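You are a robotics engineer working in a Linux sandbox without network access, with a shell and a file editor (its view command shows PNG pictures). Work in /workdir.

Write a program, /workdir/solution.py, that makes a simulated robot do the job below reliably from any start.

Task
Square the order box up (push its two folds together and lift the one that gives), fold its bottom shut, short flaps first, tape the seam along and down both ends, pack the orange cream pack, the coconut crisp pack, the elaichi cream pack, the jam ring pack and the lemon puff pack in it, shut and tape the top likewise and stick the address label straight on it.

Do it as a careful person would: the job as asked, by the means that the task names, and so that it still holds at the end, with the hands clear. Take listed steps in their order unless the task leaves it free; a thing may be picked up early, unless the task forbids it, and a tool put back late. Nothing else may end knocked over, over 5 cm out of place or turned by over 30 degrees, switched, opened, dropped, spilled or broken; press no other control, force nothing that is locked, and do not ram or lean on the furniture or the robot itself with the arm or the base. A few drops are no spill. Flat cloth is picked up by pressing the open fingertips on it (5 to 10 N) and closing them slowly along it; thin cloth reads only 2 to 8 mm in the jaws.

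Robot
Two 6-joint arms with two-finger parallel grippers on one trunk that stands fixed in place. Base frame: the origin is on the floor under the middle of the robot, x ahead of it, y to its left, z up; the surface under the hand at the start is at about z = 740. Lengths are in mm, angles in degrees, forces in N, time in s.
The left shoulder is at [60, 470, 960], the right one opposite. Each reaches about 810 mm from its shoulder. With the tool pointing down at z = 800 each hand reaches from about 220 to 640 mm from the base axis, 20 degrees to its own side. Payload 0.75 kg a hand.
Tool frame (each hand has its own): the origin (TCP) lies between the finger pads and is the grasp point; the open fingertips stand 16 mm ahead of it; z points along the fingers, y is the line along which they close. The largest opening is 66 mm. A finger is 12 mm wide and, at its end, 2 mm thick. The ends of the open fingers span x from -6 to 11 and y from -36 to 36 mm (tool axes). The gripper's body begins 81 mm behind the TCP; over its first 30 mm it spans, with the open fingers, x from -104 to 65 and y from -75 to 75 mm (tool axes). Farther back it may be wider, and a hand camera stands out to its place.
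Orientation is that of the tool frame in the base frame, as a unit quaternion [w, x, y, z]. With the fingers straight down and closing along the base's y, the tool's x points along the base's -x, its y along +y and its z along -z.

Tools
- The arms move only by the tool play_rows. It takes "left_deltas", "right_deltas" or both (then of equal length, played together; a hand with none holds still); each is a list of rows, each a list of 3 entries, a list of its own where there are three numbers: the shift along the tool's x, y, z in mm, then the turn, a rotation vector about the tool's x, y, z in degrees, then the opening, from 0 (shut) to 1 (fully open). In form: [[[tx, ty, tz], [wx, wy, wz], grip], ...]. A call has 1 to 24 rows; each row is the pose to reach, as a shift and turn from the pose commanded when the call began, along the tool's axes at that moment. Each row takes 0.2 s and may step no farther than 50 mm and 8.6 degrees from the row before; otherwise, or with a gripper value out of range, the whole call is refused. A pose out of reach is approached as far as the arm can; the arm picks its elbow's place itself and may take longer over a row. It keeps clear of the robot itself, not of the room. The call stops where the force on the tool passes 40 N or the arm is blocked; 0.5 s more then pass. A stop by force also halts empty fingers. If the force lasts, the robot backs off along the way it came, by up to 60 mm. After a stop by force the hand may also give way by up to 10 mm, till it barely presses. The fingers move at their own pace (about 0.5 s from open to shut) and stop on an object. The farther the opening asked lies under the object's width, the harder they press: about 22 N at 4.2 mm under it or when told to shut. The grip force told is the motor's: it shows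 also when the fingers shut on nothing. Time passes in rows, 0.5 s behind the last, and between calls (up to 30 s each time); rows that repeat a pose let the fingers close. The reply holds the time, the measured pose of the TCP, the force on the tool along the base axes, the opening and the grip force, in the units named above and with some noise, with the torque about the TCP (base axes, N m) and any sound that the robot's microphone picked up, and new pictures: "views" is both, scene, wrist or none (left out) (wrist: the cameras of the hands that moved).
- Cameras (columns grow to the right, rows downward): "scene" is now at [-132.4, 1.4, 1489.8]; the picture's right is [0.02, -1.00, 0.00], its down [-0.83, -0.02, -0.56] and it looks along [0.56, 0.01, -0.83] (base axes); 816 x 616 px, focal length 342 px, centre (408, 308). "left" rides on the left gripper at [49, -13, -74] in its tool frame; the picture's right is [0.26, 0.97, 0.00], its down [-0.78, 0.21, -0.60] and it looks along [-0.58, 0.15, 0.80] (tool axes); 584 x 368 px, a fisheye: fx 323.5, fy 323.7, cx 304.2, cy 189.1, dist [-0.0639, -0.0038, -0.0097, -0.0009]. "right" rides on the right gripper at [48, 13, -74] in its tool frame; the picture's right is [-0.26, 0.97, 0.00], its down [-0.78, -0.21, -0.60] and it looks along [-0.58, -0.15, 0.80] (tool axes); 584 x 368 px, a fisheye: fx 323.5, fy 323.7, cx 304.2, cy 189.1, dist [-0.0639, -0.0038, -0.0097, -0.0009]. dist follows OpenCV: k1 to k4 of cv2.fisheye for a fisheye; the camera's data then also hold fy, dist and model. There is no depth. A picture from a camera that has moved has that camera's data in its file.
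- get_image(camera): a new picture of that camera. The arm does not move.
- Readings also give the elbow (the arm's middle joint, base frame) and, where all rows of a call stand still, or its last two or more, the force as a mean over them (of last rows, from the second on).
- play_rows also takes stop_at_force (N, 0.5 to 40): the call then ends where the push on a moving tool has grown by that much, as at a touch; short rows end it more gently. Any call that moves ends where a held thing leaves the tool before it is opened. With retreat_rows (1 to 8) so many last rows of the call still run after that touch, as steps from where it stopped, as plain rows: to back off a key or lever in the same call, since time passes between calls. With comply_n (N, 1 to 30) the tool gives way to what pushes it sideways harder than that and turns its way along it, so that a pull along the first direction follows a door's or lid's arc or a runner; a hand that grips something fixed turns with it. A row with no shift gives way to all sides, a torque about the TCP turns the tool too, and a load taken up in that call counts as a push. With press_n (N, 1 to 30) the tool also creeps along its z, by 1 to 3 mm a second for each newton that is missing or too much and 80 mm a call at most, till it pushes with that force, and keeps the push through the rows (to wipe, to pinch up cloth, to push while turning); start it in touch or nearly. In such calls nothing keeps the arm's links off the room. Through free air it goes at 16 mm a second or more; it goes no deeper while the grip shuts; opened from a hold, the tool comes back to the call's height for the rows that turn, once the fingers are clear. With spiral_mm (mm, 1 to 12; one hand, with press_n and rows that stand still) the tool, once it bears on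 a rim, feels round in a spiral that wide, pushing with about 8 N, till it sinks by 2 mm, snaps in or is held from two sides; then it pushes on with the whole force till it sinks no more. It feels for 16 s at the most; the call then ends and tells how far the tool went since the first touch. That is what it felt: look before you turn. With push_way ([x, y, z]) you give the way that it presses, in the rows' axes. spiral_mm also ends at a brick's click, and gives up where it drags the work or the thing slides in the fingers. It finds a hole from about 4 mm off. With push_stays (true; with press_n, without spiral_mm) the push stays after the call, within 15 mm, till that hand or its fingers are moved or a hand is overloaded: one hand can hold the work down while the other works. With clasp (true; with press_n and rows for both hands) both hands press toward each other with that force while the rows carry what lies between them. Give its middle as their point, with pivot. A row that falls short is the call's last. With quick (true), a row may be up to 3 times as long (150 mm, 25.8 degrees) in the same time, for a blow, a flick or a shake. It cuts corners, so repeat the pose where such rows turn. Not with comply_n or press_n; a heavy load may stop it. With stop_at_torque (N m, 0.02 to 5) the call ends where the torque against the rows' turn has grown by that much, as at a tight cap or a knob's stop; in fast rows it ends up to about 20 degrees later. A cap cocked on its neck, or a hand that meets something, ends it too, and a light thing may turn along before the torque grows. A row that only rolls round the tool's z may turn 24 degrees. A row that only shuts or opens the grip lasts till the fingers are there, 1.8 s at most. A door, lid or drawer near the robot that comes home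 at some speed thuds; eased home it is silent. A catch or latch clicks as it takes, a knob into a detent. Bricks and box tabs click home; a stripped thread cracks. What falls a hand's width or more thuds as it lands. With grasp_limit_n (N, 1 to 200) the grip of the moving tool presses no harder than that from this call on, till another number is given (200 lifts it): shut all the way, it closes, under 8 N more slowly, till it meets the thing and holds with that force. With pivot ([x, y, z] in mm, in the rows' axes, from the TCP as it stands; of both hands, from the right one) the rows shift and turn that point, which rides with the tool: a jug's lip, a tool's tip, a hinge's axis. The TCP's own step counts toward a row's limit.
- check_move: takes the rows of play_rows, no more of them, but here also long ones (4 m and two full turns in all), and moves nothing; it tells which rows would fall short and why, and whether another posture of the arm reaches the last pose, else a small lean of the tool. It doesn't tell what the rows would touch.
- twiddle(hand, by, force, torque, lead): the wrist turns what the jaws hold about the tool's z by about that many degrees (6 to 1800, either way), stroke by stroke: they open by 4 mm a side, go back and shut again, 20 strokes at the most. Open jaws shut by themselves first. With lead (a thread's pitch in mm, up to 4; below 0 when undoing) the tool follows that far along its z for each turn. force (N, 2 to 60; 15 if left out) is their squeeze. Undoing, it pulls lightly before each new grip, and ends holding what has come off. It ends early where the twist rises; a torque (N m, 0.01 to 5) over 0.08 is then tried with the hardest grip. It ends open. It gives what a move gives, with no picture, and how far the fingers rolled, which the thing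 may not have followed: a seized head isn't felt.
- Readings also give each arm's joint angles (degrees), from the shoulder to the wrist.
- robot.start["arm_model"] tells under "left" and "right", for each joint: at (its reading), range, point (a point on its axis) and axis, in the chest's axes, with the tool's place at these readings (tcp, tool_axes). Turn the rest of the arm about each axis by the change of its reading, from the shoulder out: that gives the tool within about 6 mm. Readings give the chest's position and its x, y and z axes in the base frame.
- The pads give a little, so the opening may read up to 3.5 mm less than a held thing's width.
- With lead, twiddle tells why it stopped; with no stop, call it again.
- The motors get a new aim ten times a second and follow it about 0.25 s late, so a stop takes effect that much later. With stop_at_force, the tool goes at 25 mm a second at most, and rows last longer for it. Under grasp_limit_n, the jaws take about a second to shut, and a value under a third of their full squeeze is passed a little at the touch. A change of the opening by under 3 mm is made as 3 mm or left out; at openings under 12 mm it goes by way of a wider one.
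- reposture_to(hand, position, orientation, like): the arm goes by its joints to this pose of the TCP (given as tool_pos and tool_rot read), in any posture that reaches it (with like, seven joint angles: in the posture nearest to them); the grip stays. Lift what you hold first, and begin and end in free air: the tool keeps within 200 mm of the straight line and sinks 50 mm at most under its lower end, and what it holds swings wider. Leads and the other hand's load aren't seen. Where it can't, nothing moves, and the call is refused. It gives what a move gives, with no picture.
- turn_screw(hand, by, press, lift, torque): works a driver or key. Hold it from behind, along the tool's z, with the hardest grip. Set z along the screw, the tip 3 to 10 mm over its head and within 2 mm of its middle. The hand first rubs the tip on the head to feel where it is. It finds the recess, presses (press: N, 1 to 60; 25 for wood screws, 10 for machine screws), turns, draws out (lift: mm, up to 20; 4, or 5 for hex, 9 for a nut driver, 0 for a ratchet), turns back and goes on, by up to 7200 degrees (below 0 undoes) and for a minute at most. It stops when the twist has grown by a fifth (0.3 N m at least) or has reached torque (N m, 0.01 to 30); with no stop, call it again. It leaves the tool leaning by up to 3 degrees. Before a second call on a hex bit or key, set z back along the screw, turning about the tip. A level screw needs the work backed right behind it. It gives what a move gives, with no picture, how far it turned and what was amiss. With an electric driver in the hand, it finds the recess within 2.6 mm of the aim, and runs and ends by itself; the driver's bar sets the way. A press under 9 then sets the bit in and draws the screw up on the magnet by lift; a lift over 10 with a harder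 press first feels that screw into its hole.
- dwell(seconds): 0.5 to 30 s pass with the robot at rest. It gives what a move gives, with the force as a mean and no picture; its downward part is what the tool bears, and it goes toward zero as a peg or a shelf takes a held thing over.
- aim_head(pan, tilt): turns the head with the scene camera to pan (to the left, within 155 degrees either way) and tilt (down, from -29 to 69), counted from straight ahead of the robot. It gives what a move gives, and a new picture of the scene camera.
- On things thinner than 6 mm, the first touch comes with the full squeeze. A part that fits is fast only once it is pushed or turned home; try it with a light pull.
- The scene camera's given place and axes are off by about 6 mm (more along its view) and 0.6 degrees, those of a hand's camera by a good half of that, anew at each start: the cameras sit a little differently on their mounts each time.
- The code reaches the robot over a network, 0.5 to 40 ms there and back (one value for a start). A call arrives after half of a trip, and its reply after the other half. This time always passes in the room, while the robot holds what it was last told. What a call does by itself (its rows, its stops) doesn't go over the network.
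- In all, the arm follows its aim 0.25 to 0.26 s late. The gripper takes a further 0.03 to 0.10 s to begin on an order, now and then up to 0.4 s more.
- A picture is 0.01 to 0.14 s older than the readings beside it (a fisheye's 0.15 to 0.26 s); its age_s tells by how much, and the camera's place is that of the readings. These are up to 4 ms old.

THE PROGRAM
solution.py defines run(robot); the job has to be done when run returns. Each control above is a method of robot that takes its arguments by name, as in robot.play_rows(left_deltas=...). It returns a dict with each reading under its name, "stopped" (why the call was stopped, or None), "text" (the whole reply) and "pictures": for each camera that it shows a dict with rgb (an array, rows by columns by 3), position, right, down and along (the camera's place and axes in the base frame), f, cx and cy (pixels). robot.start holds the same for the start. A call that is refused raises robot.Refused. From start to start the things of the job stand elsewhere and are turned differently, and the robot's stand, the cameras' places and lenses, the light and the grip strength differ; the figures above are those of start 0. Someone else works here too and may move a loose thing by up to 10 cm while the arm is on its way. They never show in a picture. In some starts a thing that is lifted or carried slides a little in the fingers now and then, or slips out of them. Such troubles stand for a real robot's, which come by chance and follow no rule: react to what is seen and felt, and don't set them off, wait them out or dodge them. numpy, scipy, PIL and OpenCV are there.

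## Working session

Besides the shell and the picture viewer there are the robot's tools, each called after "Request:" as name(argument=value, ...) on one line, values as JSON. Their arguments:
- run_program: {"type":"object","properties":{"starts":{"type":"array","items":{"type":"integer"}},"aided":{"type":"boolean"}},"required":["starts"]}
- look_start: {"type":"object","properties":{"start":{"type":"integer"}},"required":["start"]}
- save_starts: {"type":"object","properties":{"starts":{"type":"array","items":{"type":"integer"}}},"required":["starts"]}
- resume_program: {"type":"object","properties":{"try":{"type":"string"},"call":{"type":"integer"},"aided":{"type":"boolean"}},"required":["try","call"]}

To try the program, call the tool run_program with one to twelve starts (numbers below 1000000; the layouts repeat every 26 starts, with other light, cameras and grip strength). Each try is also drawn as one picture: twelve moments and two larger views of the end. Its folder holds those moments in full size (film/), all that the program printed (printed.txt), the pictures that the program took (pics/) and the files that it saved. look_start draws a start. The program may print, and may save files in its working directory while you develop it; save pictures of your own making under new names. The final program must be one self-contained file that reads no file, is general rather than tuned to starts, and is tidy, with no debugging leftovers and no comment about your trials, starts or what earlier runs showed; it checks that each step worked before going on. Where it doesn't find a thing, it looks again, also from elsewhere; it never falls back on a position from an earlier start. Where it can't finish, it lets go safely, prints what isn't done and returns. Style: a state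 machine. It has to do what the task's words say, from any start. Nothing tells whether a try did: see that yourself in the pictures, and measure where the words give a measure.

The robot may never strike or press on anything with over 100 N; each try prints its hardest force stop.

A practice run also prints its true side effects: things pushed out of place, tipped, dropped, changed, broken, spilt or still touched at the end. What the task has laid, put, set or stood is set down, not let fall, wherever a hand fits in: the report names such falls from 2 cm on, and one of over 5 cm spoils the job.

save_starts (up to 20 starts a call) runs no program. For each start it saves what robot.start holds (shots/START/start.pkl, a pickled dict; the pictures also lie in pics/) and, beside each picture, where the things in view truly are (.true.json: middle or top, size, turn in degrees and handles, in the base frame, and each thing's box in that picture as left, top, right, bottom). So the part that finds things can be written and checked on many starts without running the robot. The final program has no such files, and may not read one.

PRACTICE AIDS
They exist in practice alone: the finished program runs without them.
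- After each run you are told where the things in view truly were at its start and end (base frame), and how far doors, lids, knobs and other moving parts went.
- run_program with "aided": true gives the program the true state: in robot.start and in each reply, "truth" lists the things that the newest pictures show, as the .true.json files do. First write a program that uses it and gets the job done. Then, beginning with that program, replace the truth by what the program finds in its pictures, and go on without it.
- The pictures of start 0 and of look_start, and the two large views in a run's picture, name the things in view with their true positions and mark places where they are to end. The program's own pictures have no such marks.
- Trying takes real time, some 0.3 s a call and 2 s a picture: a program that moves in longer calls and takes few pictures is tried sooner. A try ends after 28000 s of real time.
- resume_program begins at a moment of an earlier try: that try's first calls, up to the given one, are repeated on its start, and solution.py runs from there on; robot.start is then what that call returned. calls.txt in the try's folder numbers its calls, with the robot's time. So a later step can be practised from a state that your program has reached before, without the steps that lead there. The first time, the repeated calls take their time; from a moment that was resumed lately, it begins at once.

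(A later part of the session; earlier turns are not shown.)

View /workdir/tmp/m.png

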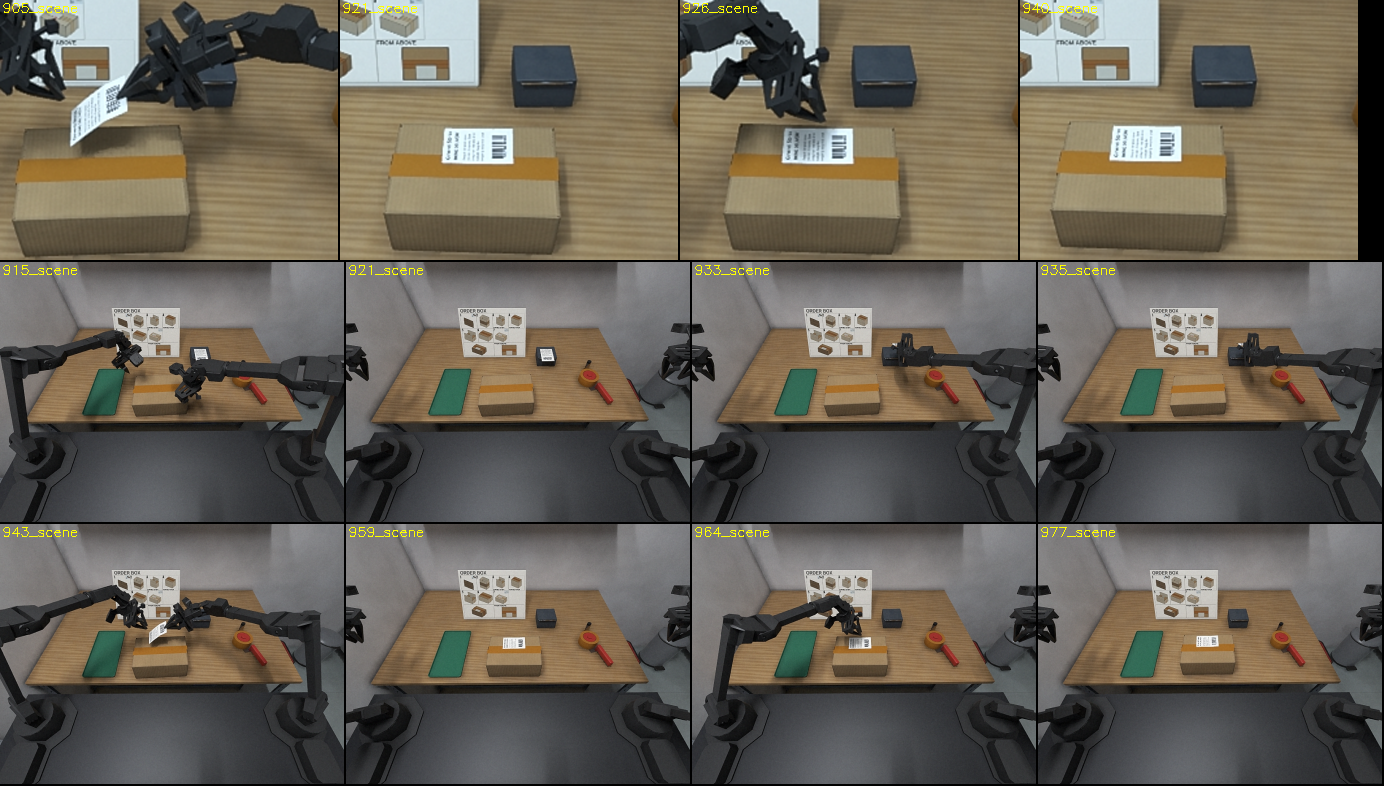

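```bash
cd /workdir && wc -l src/*.py && ls runs | tail -12
```

```text
   163 src/a_geom.py
   250 src/b_arms.py
   138 src/c_calib.py
   162 src/d_paths.py
   197 src/e_box.py
   246 src/f_things.py
   196 src/g_poses.py
   998 src/h_job.py
  2350 total
095_start17
095_start2
095_start4
095_start5
096_start27
096_start29
096_start32
096_start33
096_start34
096_start35
096_start44
096_start45
```

```bash
cd /workdir && cat src/a_*.py src/b_*.py
```

```text
from collections import Counter
from contextlib import suppress
from copy import copy
from dataclasses import dataclass, replace
from functools import cached_property, partial

import cv2
import numpy as np
from scipy.ndimage import map_coordinates
from scipy.spatial.distance import cdist
from scipy.spatial.transform import Rotation

X, Y, Z = np.eye(3)
TABLE = 740.0


class Trouble(Exception):
    """A step did not give the result that it should have."""


# ---------------------------------------------------------------- geometry

def vec(*values):
    return np.array(values, float)


def unit(v):
    return np.asarray(v, float) / np.linalg.norm(v)


def sind(a):
    return np.sin(np.radians(a))


def cosd(a):
    return np.cos(np.radians(a))


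def wrap(a, period=360.0):
    return (a + period / 2) % period - period / 2


def heading(v):
    return np.degrees(np.arctan2(v[1], v[0]))


def turn(v):
    """Rotation matrix of a rotation vector in degrees."""
    return cv2.Rodrigues(np.radians(np.asarray(v, float)))[0]


def turn_of(R):
    return np.degrees(Rotation.from_matrix(R).as_rotvec())


def frame(z, y):
    """Tool axes from the way the fingers point and the line they close along."""
    z = unit(z)
    y = unit(y - z * (y @ z))
    return np.column_stack([np.cross(y, z), y, z])


def from_quat(q):
    return Rotation.from_quat([q[1], q[2], q[3], q[0]]).as_matrix()


def to_quat(R):
    x, y, z, w = Rotation.from_matrix(R).as_quat().tolist()
    return [w, x, y, z]


# -------------------------------------------------------------- kinematics
# Joints: waist, shoulder, elbow, forearm roll, wrist pitch, wrist roll.

UPPER_ARM, FOREARM, HAND, ELBOW_CRANK = 305.9, 300.0, 200.0, 11.25
JOINT_LOW = vec(-175, -104, 2, -175, -105, -175)
JOINT_HIGH = vec(175, 70, 178, 175, 126, 175)


def chain(shoulder, q):
    """Tool position and axes, and a point and the axis of each joint."""
    waist = turn(Z * q[0])
    elbow = shoulder + waist @ vec(sind(q[1] + ELBOW_CRANK), 0, cosd(q[1] + ELBOW_CRANK)) * UPPER_ARM
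    fore = waist @ turn(Y * (q[1] + q[2] - 90))
    wrist = elbow + FOREARM * fore[:, 0]
    rolled = fore @ turn(X * q[3])
    hand = rolled @ turn(Y * q[4]) @ turn(X * q[5])
    R = np.column_stack([-hand[:, 2], hand[:, 1], hand[:, 0]])
    points = np.array([shoulder, shoulder, elbow, wrist, wrist, wrist])
    axes = np.array([Z, waist[:, 1], waist[:, 1], fore[:, 0], rolled[:, 1], hand[:, 0]])
    return wrist + HAND * R[:, 2], R, points, axes


def jacobian(shoulder, q, at):
    """Shift of a point (mm) and turn (degrees) for a degree of each joint."""
    _, _, points, axes = chain(shoulder, q)
    return np.vstack([np.radians(np.cross(axes, at - points)).T, axes.T])


def postures(shoulder, p, R):
    """Both wrist postures that give a tool pose; none if it is out of reach."""
    w = p - HAND * R[:, 2] - shoulder
    d = np.linalg.norm(w)
    if not 60 < d < UPPER_ARM + FOREARM - 0.5:
        return []
    lift = np.degrees(np.arccos((UPPER_ARM ** 2 + d * d - FOREARM ** 2) / (2 * UPPER_ARM * d)))
    bend = np.degrees(np.arccos((d * d - UPPER_ARM ** 2 - FOREARM ** 2) / (2 * UPPER_ARM * FOREARM)))
    arm = [heading(w), np.degrees(np.arctan2(np.hypot(w[0], w[1]), w[2])) - lift - ELBOW_CRANK, bend + ELBOW_CRANK]
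    fore = turn(Z * arm[0]) @ turn(Y * (arm[1] + arm[2] - 90))
    M = fore.T @ np.column_stack([R[:, 2], R[:, 1], -R[:, 0]])
    a, b, c = np.degrees([np.arctan2(M[1, 0], -M[2, 0]), np.arccos(np.clip(M[0, 0], -1, 1)),
                          np.arctan2(M[0, 1], M[0, 2])])
    return [vec(*arm, a, b, c), vec(*arm, wrap(a + 180), -b, wrap(c + 180))]


def joint_room(q):
    """Degrees left to the nearest joint limit."""
    return min((q - JOINT_LOW).min(), (JOINT_HIGH - q).min())


# ----------------------------------------------------------------- cameras

class View:
    """A picture with the pose and the lens of the camera that took it."""

    def __init__(self, picture):
        self.rgb = picture['rgb']
        self.p = np.array(picture['position'], float)
        u, _, vt = np.linalg.svd(np.column_stack([picture['right'], picture['down'], picture['along']]))
        self.R = u @ vt
        self.focal = vec(picture['f'], picture.get('fy', picture['f']))
        self.centre = vec(picture['cx'], picture['cy'])
        self.dist = picture.get('dist')

    def _stretch(self, angle):
        a2, k = angle * angle, self.dist
        return 1 + a2 * (k[0] + a2 * (k[1] + a2 * (k[2] + a2 * k[3])))

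    def pixel(self, points):
        q = (np.asarray(points, float) - self.p) @ self.R
        if self.dist is None:
            return q[..., :2] / np.maximum(q[..., 2:], 1.0) * self.focal + self.centre
        r = np.hypot(q[..., 0], q[..., 1]) + 1e-9
        angle = np.arctan2(r, q[..., 2])
        scale = angle * self._stretch(np.minimum(angle, 1.15)) / r
        return q[..., :2] * scale[..., None] * self.focal + self.centre

    def ray(self, pixels):
        m = (np.asarray(pixels, float) - self.centre) / self.focal
        if self.dist is None:
            q = np.concatenate([m, np.ones_like(m[..., :1])], -1)
        else:
            r = np.linalg.norm(m, axis=-1, keepdims=True) + 1e-9
            angle = r
            for _ in range(10):
                angle = r / self._stretch(np.minimum(angle, 1.15))
            q = np.concatenate([m / r * np.sin(angle), np.cos(angle)], -1)
        q = q @ self.R.T
        return q / np.linalg.norm(q, axis=-1, keepdims=True)

    def on_level(self, pixels, z):
        d = self.ray(pixels)
        return self.p + d * (z - self.p[2]) / d[..., 2:]


# -------------------------------------------------------------------- arms

TIP = 16.0                                              # fingertips ahead of the TCP
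SAG = vec(0, 0.15, -0.10, 0, 0, 0)                      # motors rest this far off their aim ...
SAG_PER_NM = vec(0, 0.145, 0.155, 0.45, 0.30, 0.5)      # ... and this much more under load
GIVE_PER_NM = vec(0.8, 0.21, 0.25, 0.9, 0.45, 4.5)       # what they give to a push on the tool
DRAG = vec(0.08, 0.20, 0.14, 0.17, 0.25, 0.30)          # friction makes them trail by this ...
DRAG_PER_NM = vec(0, 0.085, 0.105, 0.40, 0.05, 0.3)     # ... and by this much more under load
MOST_TORQUE = 10.0                                      # the shoulder cannot bear much more (N m)


class Arm:
    """One arm. Poses are true ones: joint offsets, sag and friction are allowed for here."""

    def __init__(self, name, reading):
        self.name = name
        self.side = 1 if name == 'left' else -1
        self.signs = vec(-1, 1, 1, -1, 1, -1) if name == 'left' else np.ones(6)
        self.shoulder = np.array(reading['chest position']) + reading['arm_model'][name]['point'][1]
        self.offset = np.zeros(6)
        self.mount = (np.zeros(3), np.eye(3))
        self.way = np.zeros(6)
        self.push = np.zeros(3)
        self.hold(None)
        self.read(reading)
        self.grip = min(1.0, self.opening / 66)
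        self.aim = (self.read_p, self.read_R)
        self.goal_q = self.q

    def hold(self, thing, weight=0.0, middle=TIP * Z, contact=TIP * Z, corners=(), underside=Z):
        """Notes what the hand holds, with its points and the side that is to stay down, in tool axes."""
        self.holds, self.load, self.contact, self.underside = thing, (weight, middle), contact, underside
        self.carried = np.reshape(corners, (-1, 3))

    def read(self, reading):
        self.motors = np.array(reading[self.name + '_joint angles'])[[0, 1, 3, 4, 5, 6]] * self.signs
        self.read_p = np.array(reading[self.name + '_tool_pos'])
        self.read_R = from_quat(reading[self.name + '_tool_rot'])
        self.force = np.array(reading[self.name + '_wrist_force'])
        self.opening = reading[self.name + '_opening']

    @property
    def q(self):
        return self.motors + self.offset

    @property
    def pose(self):
        """Where the tool is."""
        p, R = chain(self.shoulder, self.q)[:2]
        p0, R0 = chain(self.shoulder, self.motors)[:2]
        return self.read_p + p - p0, R @ R0.T @ self.read_R

    @property
    def goal(self):
        """Where the tool was last sent."""
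        return chain(self.shoulder, self.goal_q)[:2]

    @property
    def lag(self):
        """How far the point of contact is held off its goal."""
        (p, R), (goal_p, goal_R) = self.pose, self.goal
        return p - goal_p + (R - goal_R) @ self.contact

    def solve(self, p, R, near=None):
        """The joint angles for a pose that lie nearest to the given ones."""
        near = self.goal_q if near is None else near
        found = postures(self.shoulder, p, R)
        if not found:
            raise Trouble(f'the {self.name} arm cannot reach {np.round(p)}')
        return min(found, key=lambda q: np.abs(q - near).sum())

    def torque(self, q):
        """What the weight of the arm and its load puts on each joint (N m)."""
        p, R, points, axes = chain(self.shoulder, q)
        shoulder, elbow, wrist = points[1:4]
        weights = [((shoulder + elbow) / 2, 7.8, 2), (elbow + 0.35 * (wrist - elbow), 3.1, 3),
                   (elbow + 0.8 * (wrist - elbow), 3.9, 4), (wrist + 40 * R[:, 2], 1.2, 5),
                   (wrist + 100 * R[:, 2] - 10 * R[:, 0], 6.4, 6), (p + R @ self.load[1], self.load[0], 6)]
        torque = np.zeros(6)
        for at, newtons, joints in weights:
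            torque[:joints] += newtons / 1000 * (np.cross(at - points, -Z) * axes).sum(1)[:joints]
        return torque

    def give(self, q):
        """How the joints yield (degrees) to a newton along each axis at the point of contact."""
        p, R, points, axes = chain(self.shoulder, q)
        return GIVE_PER_NM[:, None] * np.cross(axes, p + R @ self.contact - points) / 1000

    @property
    def felt(self):
        """The force with which the tool pushes, from how far the joints are held off their aim."""
        give, off = self.give(self.q), self.q - self.goal_q
        trust = 1 / vec(0.1, 0.2, 0.2, 0.3, 0.25, 0.5)
        return self.push - np.linalg.lstsq(give * trust[:, None], off * trust, rcond=None)[0]

    def command(self, q, way, push):
        """The pose to command so that the joints, moving this way, rest at q and push with this force."""
        torque = self.torque(q)
        lead = (DRAG + DRAG_PER_NM * np.abs(torque)) * way - SAG - SAG_PER_NM * torque + self.give(q) @ push
        return chain(self.shoulder, q - self.offset + lead)[:2]

    def line_to(self, q, legs):
        """Joint angles on the way to these that keep the point of contact on a straight line."""
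        ends = [p + R @ self.contact for p, R, *_ in (chain(self.shoulder, self.goal_q), chain(self.shoulder, q))]
        stops = np.linspace(self.goal_q, q, legs + 1)[1:]
        for stop, spot in zip(stops, np.linspace(*ends, legs + 1)[1:]):
            for _ in range(10):
                p, R = chain(self.shoulder, stop)[:2]
                at = p + R @ self.contact
                stop[:3] += np.linalg.solve(jacobian(self.shoulder, stop, at)[:3, :3], spot - at)
        return stops

    def plan(self, path):
        """Rows (joints, way, commanded pose, grip, push) along a path of (position, axes, grip, push)."""
        q, way, rows = self.goal_q, self.way, []
        for p, R, grip, push in path:
            new = self.solve(p, R, q)
            if joint_room(new - self.offset) < min(1, joint_room(q - self.offset) - 0.1) or np.abs(new - q).max() > 22:
                raise Trouble(f'the {self.name} arm has no posture for {np.round(p)}')
            q, way = new, np.clip(way + (new - q) / 0.15, -1, 1)
            rows.append((q, way, self.command(q, way, push), grip, push))
        return rows


class Body:
    """The robot: both arms and the cameras."""

    def __init__(self, robot):
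        self.robot = robot
        self.left, self.right = self.arms = Arm('left', robot.start), Arm('right', robot.start)
        self.head_shift, self.head_turn = np.zeros(3), np.eye(3)
        self.gains = {}
        self.blocks = {}
        self.heard = ''

    def call(self, name, **arguments):
        try:
            reply = getattr(self.robot, name)(**arguments)
        except self.robot.Refused as refusal:
            raise Trouble(f'{name} was refused: {refusal}') from None
        if 'left_tool_pos' in reply:
            for arm in self.arms:
                arm.read(reply)
        self.heard += str(reply.get('heard', ''))
        return reply

    def look(self, arm=None):
        """A picture from an arm's camera or, with none, from the head's."""
        name = arm.name if arm else 'scene'
        self.call('dwell', seconds=0.5)
        view = View(self.call('get_image', camera=name)['pictures'][name])
        view.arm, view.gains = arm, self.gains.get(name)
        if arm is None:
            view.p, view.R = view.p + self.head_shift, self.head_turn @ view.R
        else:
            p, view.tool = arm.pose
            to_true = view.tool @ arm.read_R.T
            view.p = p + to_true @ (view.p - arm.read_p) + view.tool @ arm.mount[0]
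            view.R = view.tool @ arm.mount[1] @ arm.read_R.T @ view.R
            view.q = arm.q
        return view

    def _send(self, arm, q, aim):
        like = np.insert((q - arm.offset) * arm.signs, 2, 0.0)
        return self.call('reposture_to', hand=arm.name, position=aim[0].tolist(), orientation=to_quat(aim[1]), like=like.tolist())

    def _after_stop(self, moved):
        """A stop cancels the aims of both arms. Those that moved stay where they are; one that held still pushes again."""
        for arm in self.arms:
            if arm in moved:
                arm.goal_q, arm.push = arm.q, np.zeros(3)
                arm.aim = arm.command(arm.q, arm.way, arm.push)
            try:
                self._send(arm, arm.goal_q, arm.aim)
            except Trouble:
                arm.aim = (arm.read_p, arm.read_R)

    def swing(self, arm, q, splits=3):
        """Takes an arm through free air to these joint angles, in halves if the whole way is refused."""
        way = np.clip(arm.way + (q - arm.q) / 0.15, -1, 1)
        aim = arm.command(q, way, np.zeros(3))
        try:
            reply = self._send(arm, q, aim)
        except Trouble:
            if not splits:
                raise
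            self.swing(arm, (arm.goal_q + q) / 2, splits - 1)
            return self.swing(arm, q, splits - 1)
        arm.goal_q, arm.way, arm.aim, arm.push = q, way, aim, np.zeros(3)
        if reply['stopped']:
            self._after_stop([arm])
            raise Trouble(reply['stopped'].split(';')[0])

    def glide(self, arm, q, legs):
        """Takes the point of contact along a straight line by the joints, which also gets past a straight wrist."""
        for stop in arm.line_to(q, legs):
            self.swing(arm, stop)

    def move(self, routes, step=24.0, spin=6.0, wait=0):
        """Moves arms in step along their lists of (position, axes, grip, push); None keeps a value."""
        paths = {arm: [(*arm.goal, arm.grip, arm.push)] for arm in routes}
        for i in range(max(map(len, routes.values()))):
            legs, count = {}, 1
            for arm, route in routes.items():
                old = paths[arm][-1]
                new = tuple(route[min(i, len(route) - 1)]) + (None,) * 3
                p, R, grip, push = (was if now is None else now for was, now in zip(old, new))
                shift, twist, more = p - old[0], turn_of(old[1].T @ R), push - old[3]
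                legs[arm] = (old, shift, twist, grip, more)
                count = max(count, np.linalg.norm(shift) / step + np.linalg.norm(more) / 3,
                            np.linalg.norm(twist) / spin + np.linalg.norm(more) / 10)
            count = int(np.ceil(count - 1e-6))
            for arm, (old, shift, twist, grip, more) in legs.items():
                paths[arm] += [(old[0] + shift * k / count, old[1] @ turn(twist * k / count), grip,
                                old[3] + more * k / count) for k in range(1, count + 1)]
        plans = {arm: arm.plan(path[1:] + path[-1:] * wait) for arm, path in paths.items()}
        for first in range(0, len(next(iter(plans.values()))), 24):
            self._play({arm: rows[first:first + 24] for arm, rows in plans.items()})

    def _play(self, plans):
        deltas = {arm.name + '_deltas': [[(arm.aim[1].T @ (p - arm.aim[0])).tolist(),
                                          turn_of(arm.aim[1].T @ R).tolist(), float(grip)]
                                         for _, _, (p, R), grip, _ in rows] for arm, rows in plans.items()}
        reply = self.call('play_rows', **deltas)
        if reply['stopped'] or any('out of reach' in key for key in reply):
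            reached = min(np.abs([row[0] for row in rows] - arm.q).sum(1).argmin() for arm, rows in plans.items())
            for arm, rows in plans.items():
                _, arm.way, _, arm.grip, _ = rows[reached]
            self._after_stop(plans)
            if 'left the tool' in str(reply['stopped']) and all(arm.holds is None and arm.grip > 0.5 for arm in plans):
                return self._play({arm: rows[reached:] for arm, rows in plans.items()})
            raise Trouble((reply['stopped'] or 'a hand fell short of its path').split(';')[0])
        for arm, rows in plans.items():
            arm.goal_q, arm.way, arm.aim, arm.grip, arm.push = rows[-1]

    def go(self, arm, *route, **options):
        self.move({arm: route}, **options)

    def both(self, *pairs, **options):
        self.move(dict(zip(self.arms, zip(*pairs))), **options)

    def grip(self, arm, grip, wait=3):
        self.go(arm, (None, None, grip), wait=wait)

    def lift_off(self, arm, *shifts):
        """Ends a push and takes the hand through these shifts from where it is."""
        p, R = arm.goal
        self.go(arm, (p, R, None, np.zeros(3)), *[(p + shift, R) for shift in shifts], step=15)
```

```bash
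cd /workdir && cat src/g_*.py
```

```text
# ------------------------------------------------------------- hand poses
# A pose is (position, axes, grip, push). "Along" is the box's length, towards its left end.

FREE = np.zeros(3)
HEEL, TOE = vec(-4, 0, 17), vec(8, 0, 17)               # the two corners of the fingertips
PAD = vec(2, 0, 17)


def lean(side, angle):
    """The way of fingers that point down from a hand leaning over to one side."""
    return -Z * cosd(angle) - unit(side) * sind(angle)


def touch(point, R, contact, grip=None, push=FREE):
    """The pose that puts a point of the tool at a place."""
    return point - R @ contact, R, grip, push


def raised(pose, shift):
    return pose[0] + shift, pose[1], pose[2], FREE


def sweep(pose, keys, count=5):
    """Poses along straight stretches between lists of a pose function's arguments."""
    return [pose(*values) for one, other in zip(keys, keys[1:]) for values in np.linspace(one, other, count + 1)[1:]]


def on_folds(box, shear, force=0.0, gap=0.0):
    """The left fingertips standing on the table at one fold of the flat box, the right pushing and lifting the other."""
    along, across = box.level_axes
    fold, tilt = vec(box.x, box.y, TABLE) + 130 * along, np.interp(shear, (50, 90), (12, 46))
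    chord = -along * (260 + 180 * cosd(shear)) + Z * 176 * (sind(shear) - sind(2))
    out, rise = along * (4 * sind(shear) + gap), Z * np.interp(shear, (20, 70), (4, -5))
    return (touch(fold + out + along * 12 * cosd(tilt), frame(lean(along, tilt), across), HEEL, 0.8,
                  along * (unit(chord) @ along) * force - Z * min(force, 3)),
            touch(fold + chord - out - 8 * along + rise, frame(-Z, -across), TIP * Z, 0.8, -unit(chord) * force))


def on_ridge(box, shear, force=0.0, gap=0.0, lift=0.0):
    """The right hand astride the upper right edge of the lying box: one fingertip on top, the other against the wall."""
    along = box.level_axes[0]
    ridge = vec(box.x, box.y, TABLE + 8) - along * (134 + 180 * cosd(shear)) + Z * 180 * sind(shear)
    inset = 48 - 22 * np.tan(np.radians(max(shear, 58) - 90))
    return touch(ridge + along * (inset - gap) + Z * lift, frame(lean(-along, 25), along), PAD + 26.5 * Y, 0.8,
                 along * min(force, 2.5) * (shear < 105) - Z * force)


def on_flat(box, shear, force=0.0, lift=0.0):
    """Both hands pressing the lying box flat, to slide it."""
    along, top = box.level_axes[0], vec(box.x, box.y, TABLE + 7 + 180 * sind(shear) + lift)
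    return [touch(top + along * spot, turn(Z * (box.yaw + twist)) @ frame(lean(X, 10), Y), HEEL, 0.8, -Z * force)
            for twist, spot in ((-45, 70), (180, -50 - 180 * cosd(shear)))]


def on_corners(box, force=0.0, gap=0.0, lift=0.0):
    """Both hands astride opposite upright edges of the shut box, to slide it."""
    along, across = box.level_axes
    corner, out = along * 134 - across * 94, unit(along - across)
    return [touch(box.lid + side * (corner + out * gap) + Z * lift, frame(lean(side * Y - X / 2, 8), np.cross(side * out, Z)),
                  vec(13, 0, -8), 0.8, -side * out * force) for side in (1, -1)]


def on_flap_tops(box, grip, lift=0.0):
    """Both hands pinching the upright short flaps from above."""
    along, angles = box.level_axes[0], box.flaps[1::2]
    return [(box.centre + side * along * (132 - 76 * sind(angle)) + Z * (49 + 76 * cosd(angle) + lift),
             frame(lean(side * Y - X, max(6, lift / 3)), along), grip, FREE) for side, angle in zip((1, -1), angles)]


def on_ends(middle, yaw, roll, dip, force=0.0, gap=0.0):
    """Both hands clasping the end walls: the left with shut fingers as a pivot, the right with open ones."""
    along, across, _ = turn(Z * yaw).T
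    return [touch(middle + side * along * (133 + gap),
                  turn(across * -side * dip) @ turn(along * roll) @ frame(-side * along, side * across), PAD,
                  float(side < 0), -side * along * force) for side in (1, -1)]


def on_short_flap(box, side, angle, force=0.0, radius=58.0, gap=0.0):
    """A hand folding the short flap at one end; it can bend the flap on into the box."""
    along, across = box.level_axes
    end = side * along
    normal = end * cosd(angle) + Z * sind(angle)
    early = np.clip(1 - angle / 60, 0, 1)
    way = lean(end, 15 + 15 * early) if side > 0 else lean(end * (1 - 0.7 * early) + across * early, 15 + 10 * early)
    point = box.centre + end * 130 + Z * 49 + radius * (Z * cosd(angle) - end * sind(angle)) + normal * (4 + gap)
    return touch(point, frame(way, side * across), TOE + (PAD - TOE) * np.clip((angle - 65) / 25, 0, 1), 0.5, -normal * force)


def pinning_short_flap(box, angle, force=0.0, radius=58.0, gap=0.0):
    """The right hand folding its short flap with shut fingers, which leave room for a long flap."""
    along, across = box.level_axes
    normal = -along * cosd(angle) + Z * sind(angle)
    point = (box.centre - along * 130 + Z * 49 + radius * (Z * cosd(angle) + along * sind(angle)) + normal * (4 + gap)
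             + across * np.interp(radius, (25, 58), (12, 0)))
    return touch(point, frame(lean(-along, 30 * (1 - angle / 90)), along), vec(2, 2, 17), 0, -normal * force)


def on_long_flap(box, side, angle, force=0.0, gap=0.0):
    """The left (side -1) or right (side 1) hand folding a long flap; the left ends astride the seam."""
    along, across = box.level_axes
    normal = side * across * cosd(angle) + Z * sind(angle)
    spot = 45 - side * np.interp(angle, (20, 45, 70, 85), (12, 20, 28, 30))
    if side < 0:
        tilt = np.interp(angle, (0, 20, 45, 70, 85, 90), (0, 5, 20, 20, 12, 0))
        R = turn(along * tilt) @ turn(Z * (min(box.yaw, 130) - 25)) @ frame(lean(X, 35 - angle / 4.5), Y)
        contact = TOE + (HEEL - TOE) * np.clip(angle / 60, 0, 1) - 24 * Y
    else:
        R = frame(lean(across - along * 0.6, 45), along)
        contact = min((HEEL, TOE), key=lambda corner: normal @ R @ corner)
    point = (box.centre + along * spot + side * across * 90 + Z * 53
             + 70 * (Z * cosd(angle) - side * across * sind(angle)) + normal * (4 + gap))
    return touch(point, R, contact, 0.72 * (side < 0), -normal * force)


def on_long_flaps(box, *values):
    return [on_long_flap(box, side, *values) for side in (-1, 1)]


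def beside_seam(box, force=0.0, gap=0.0):
    """The left hand holding the box by the far edge of its upper face."""
    along, across = box.level_axes
    R = frame(lean(along / 2 - across, 18), along + across / 2)
    return touch(box.lid + along * 75 - across * 80 + Z * (2 + gap), R, HEEL, 0.1, -Z * force)


def on_handle(gun):
    """The grasp of the gun's handle, aslant so that its end comes to rest against the hand."""
    ahead, aside, _ = gun.axes.T
    return gun.p - gun.axes @ GUN_GRASP - 3 * ahead, frame(lean(-ahead, GUN_SLANT), aside)


def gun_in_hand(slant, *shift):
    """The held gun's position and axes in the tool frame, from its seat: its slant and its shift along its own axes."""
    axes = turn(Y * (slant + 180))
    return axes @ (GUN_GRASP + shift), axes


@dataclass(frozen=True)
class Pinch:
    """A hold from above on a spot of the gun, which can swing in it. The tool's y is to the gun's left (side 1) or right."""
    spot: np.ndarray
    yaw: float
    side: int
    slant: float
    tilt: float

    def at(self, point):
        ahead, left, _ = turn(Z * self.yaw).T
        return touch(point, turn(ahead * self.tilt) @ frame(lean(-ahead, self.slant), self.side * left), PINCH)[:2]

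    def towards(self, other, part):
        return replace(self, **{name: getattr(self, name) * (1 - part) + getattr(other, name) * part for name in ('yaw', 'slant', 'tilt')})


def on_roll(arm, point, force=0.0):
    """Fingertips pressing on the roll of the lying gun, from a hand that leans back the more the farther away it is."""
    outwards = (point - arm.shoulder) * (1, 1, 0)
    way = lean(-outwards, np.interp(np.linalg.norm(outwards), (560, 750), (12, 48)))
    return touch(point, frame(way, np.cross(Z, outwards)), TOE, 0.3, -Z * force)


def on_pack(point, way, grip=None, tilt=0.0):
    """The grasp of a pack whose length lies this way."""
    return touch(point, turn(way * tilt) @ frame(lean(way, 20), np.cross(way, Z)), PACK_GRASP, grip)


def in_box(box, spot, height, grip=None, twist=0.0):
    """The grasp of a pack that lies across the open box; the hand only just fits between the long walls."""
    along, across = box.level_axes
    return on_pack(vec(box.x, box.y, TABLE + height) + along * spot - across * 10, turn(Z * twist) @ across, grip)


def on_label(point, way, dip, grip=None):
    """The grasp of the label's edge, with one finger above it and one below."""
    return touch(point, frame(way * cosd(dip) - Z * sind(dip), Z), TIP * Z, grip)


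def on_label_over(box, spot, height, grip=None):
    """The same grasp over the label's place on the lid."""
    along, across = box.level_axes
    return on_label(box.lid + along * spot + across * LABEL_OFF_SEAM + Z * height, along, 30, grip)


def on_stuck_label(box, spot, aside, force=0.0, gap=0.0):
    """Fingertips on the label's place, leaning so far that they slide."""
    along, across = box.level_axes
    point = box.lid + along * spot + across * (LABEL_OFF_SEAM + aside) + Z * gap
    return touch(point, frame(lean(along, 28), across), HEEL, 0.3, -Z * force)


LABEL_OFF_SEAM = -46.0
GUN_GRASP, GUN_SLANT, GUN_SEAT = vec(54, 17.3, 10), 30.0, vec(33, 0, 0, 0)
PINCH_SPOTS = [vec(spot, *HANDLE[1:]) for spot in (-125, -100, -65)]
PINCH, PACK_GRASP = vec(2, 0, 9), vec(2, 0, 13)
```

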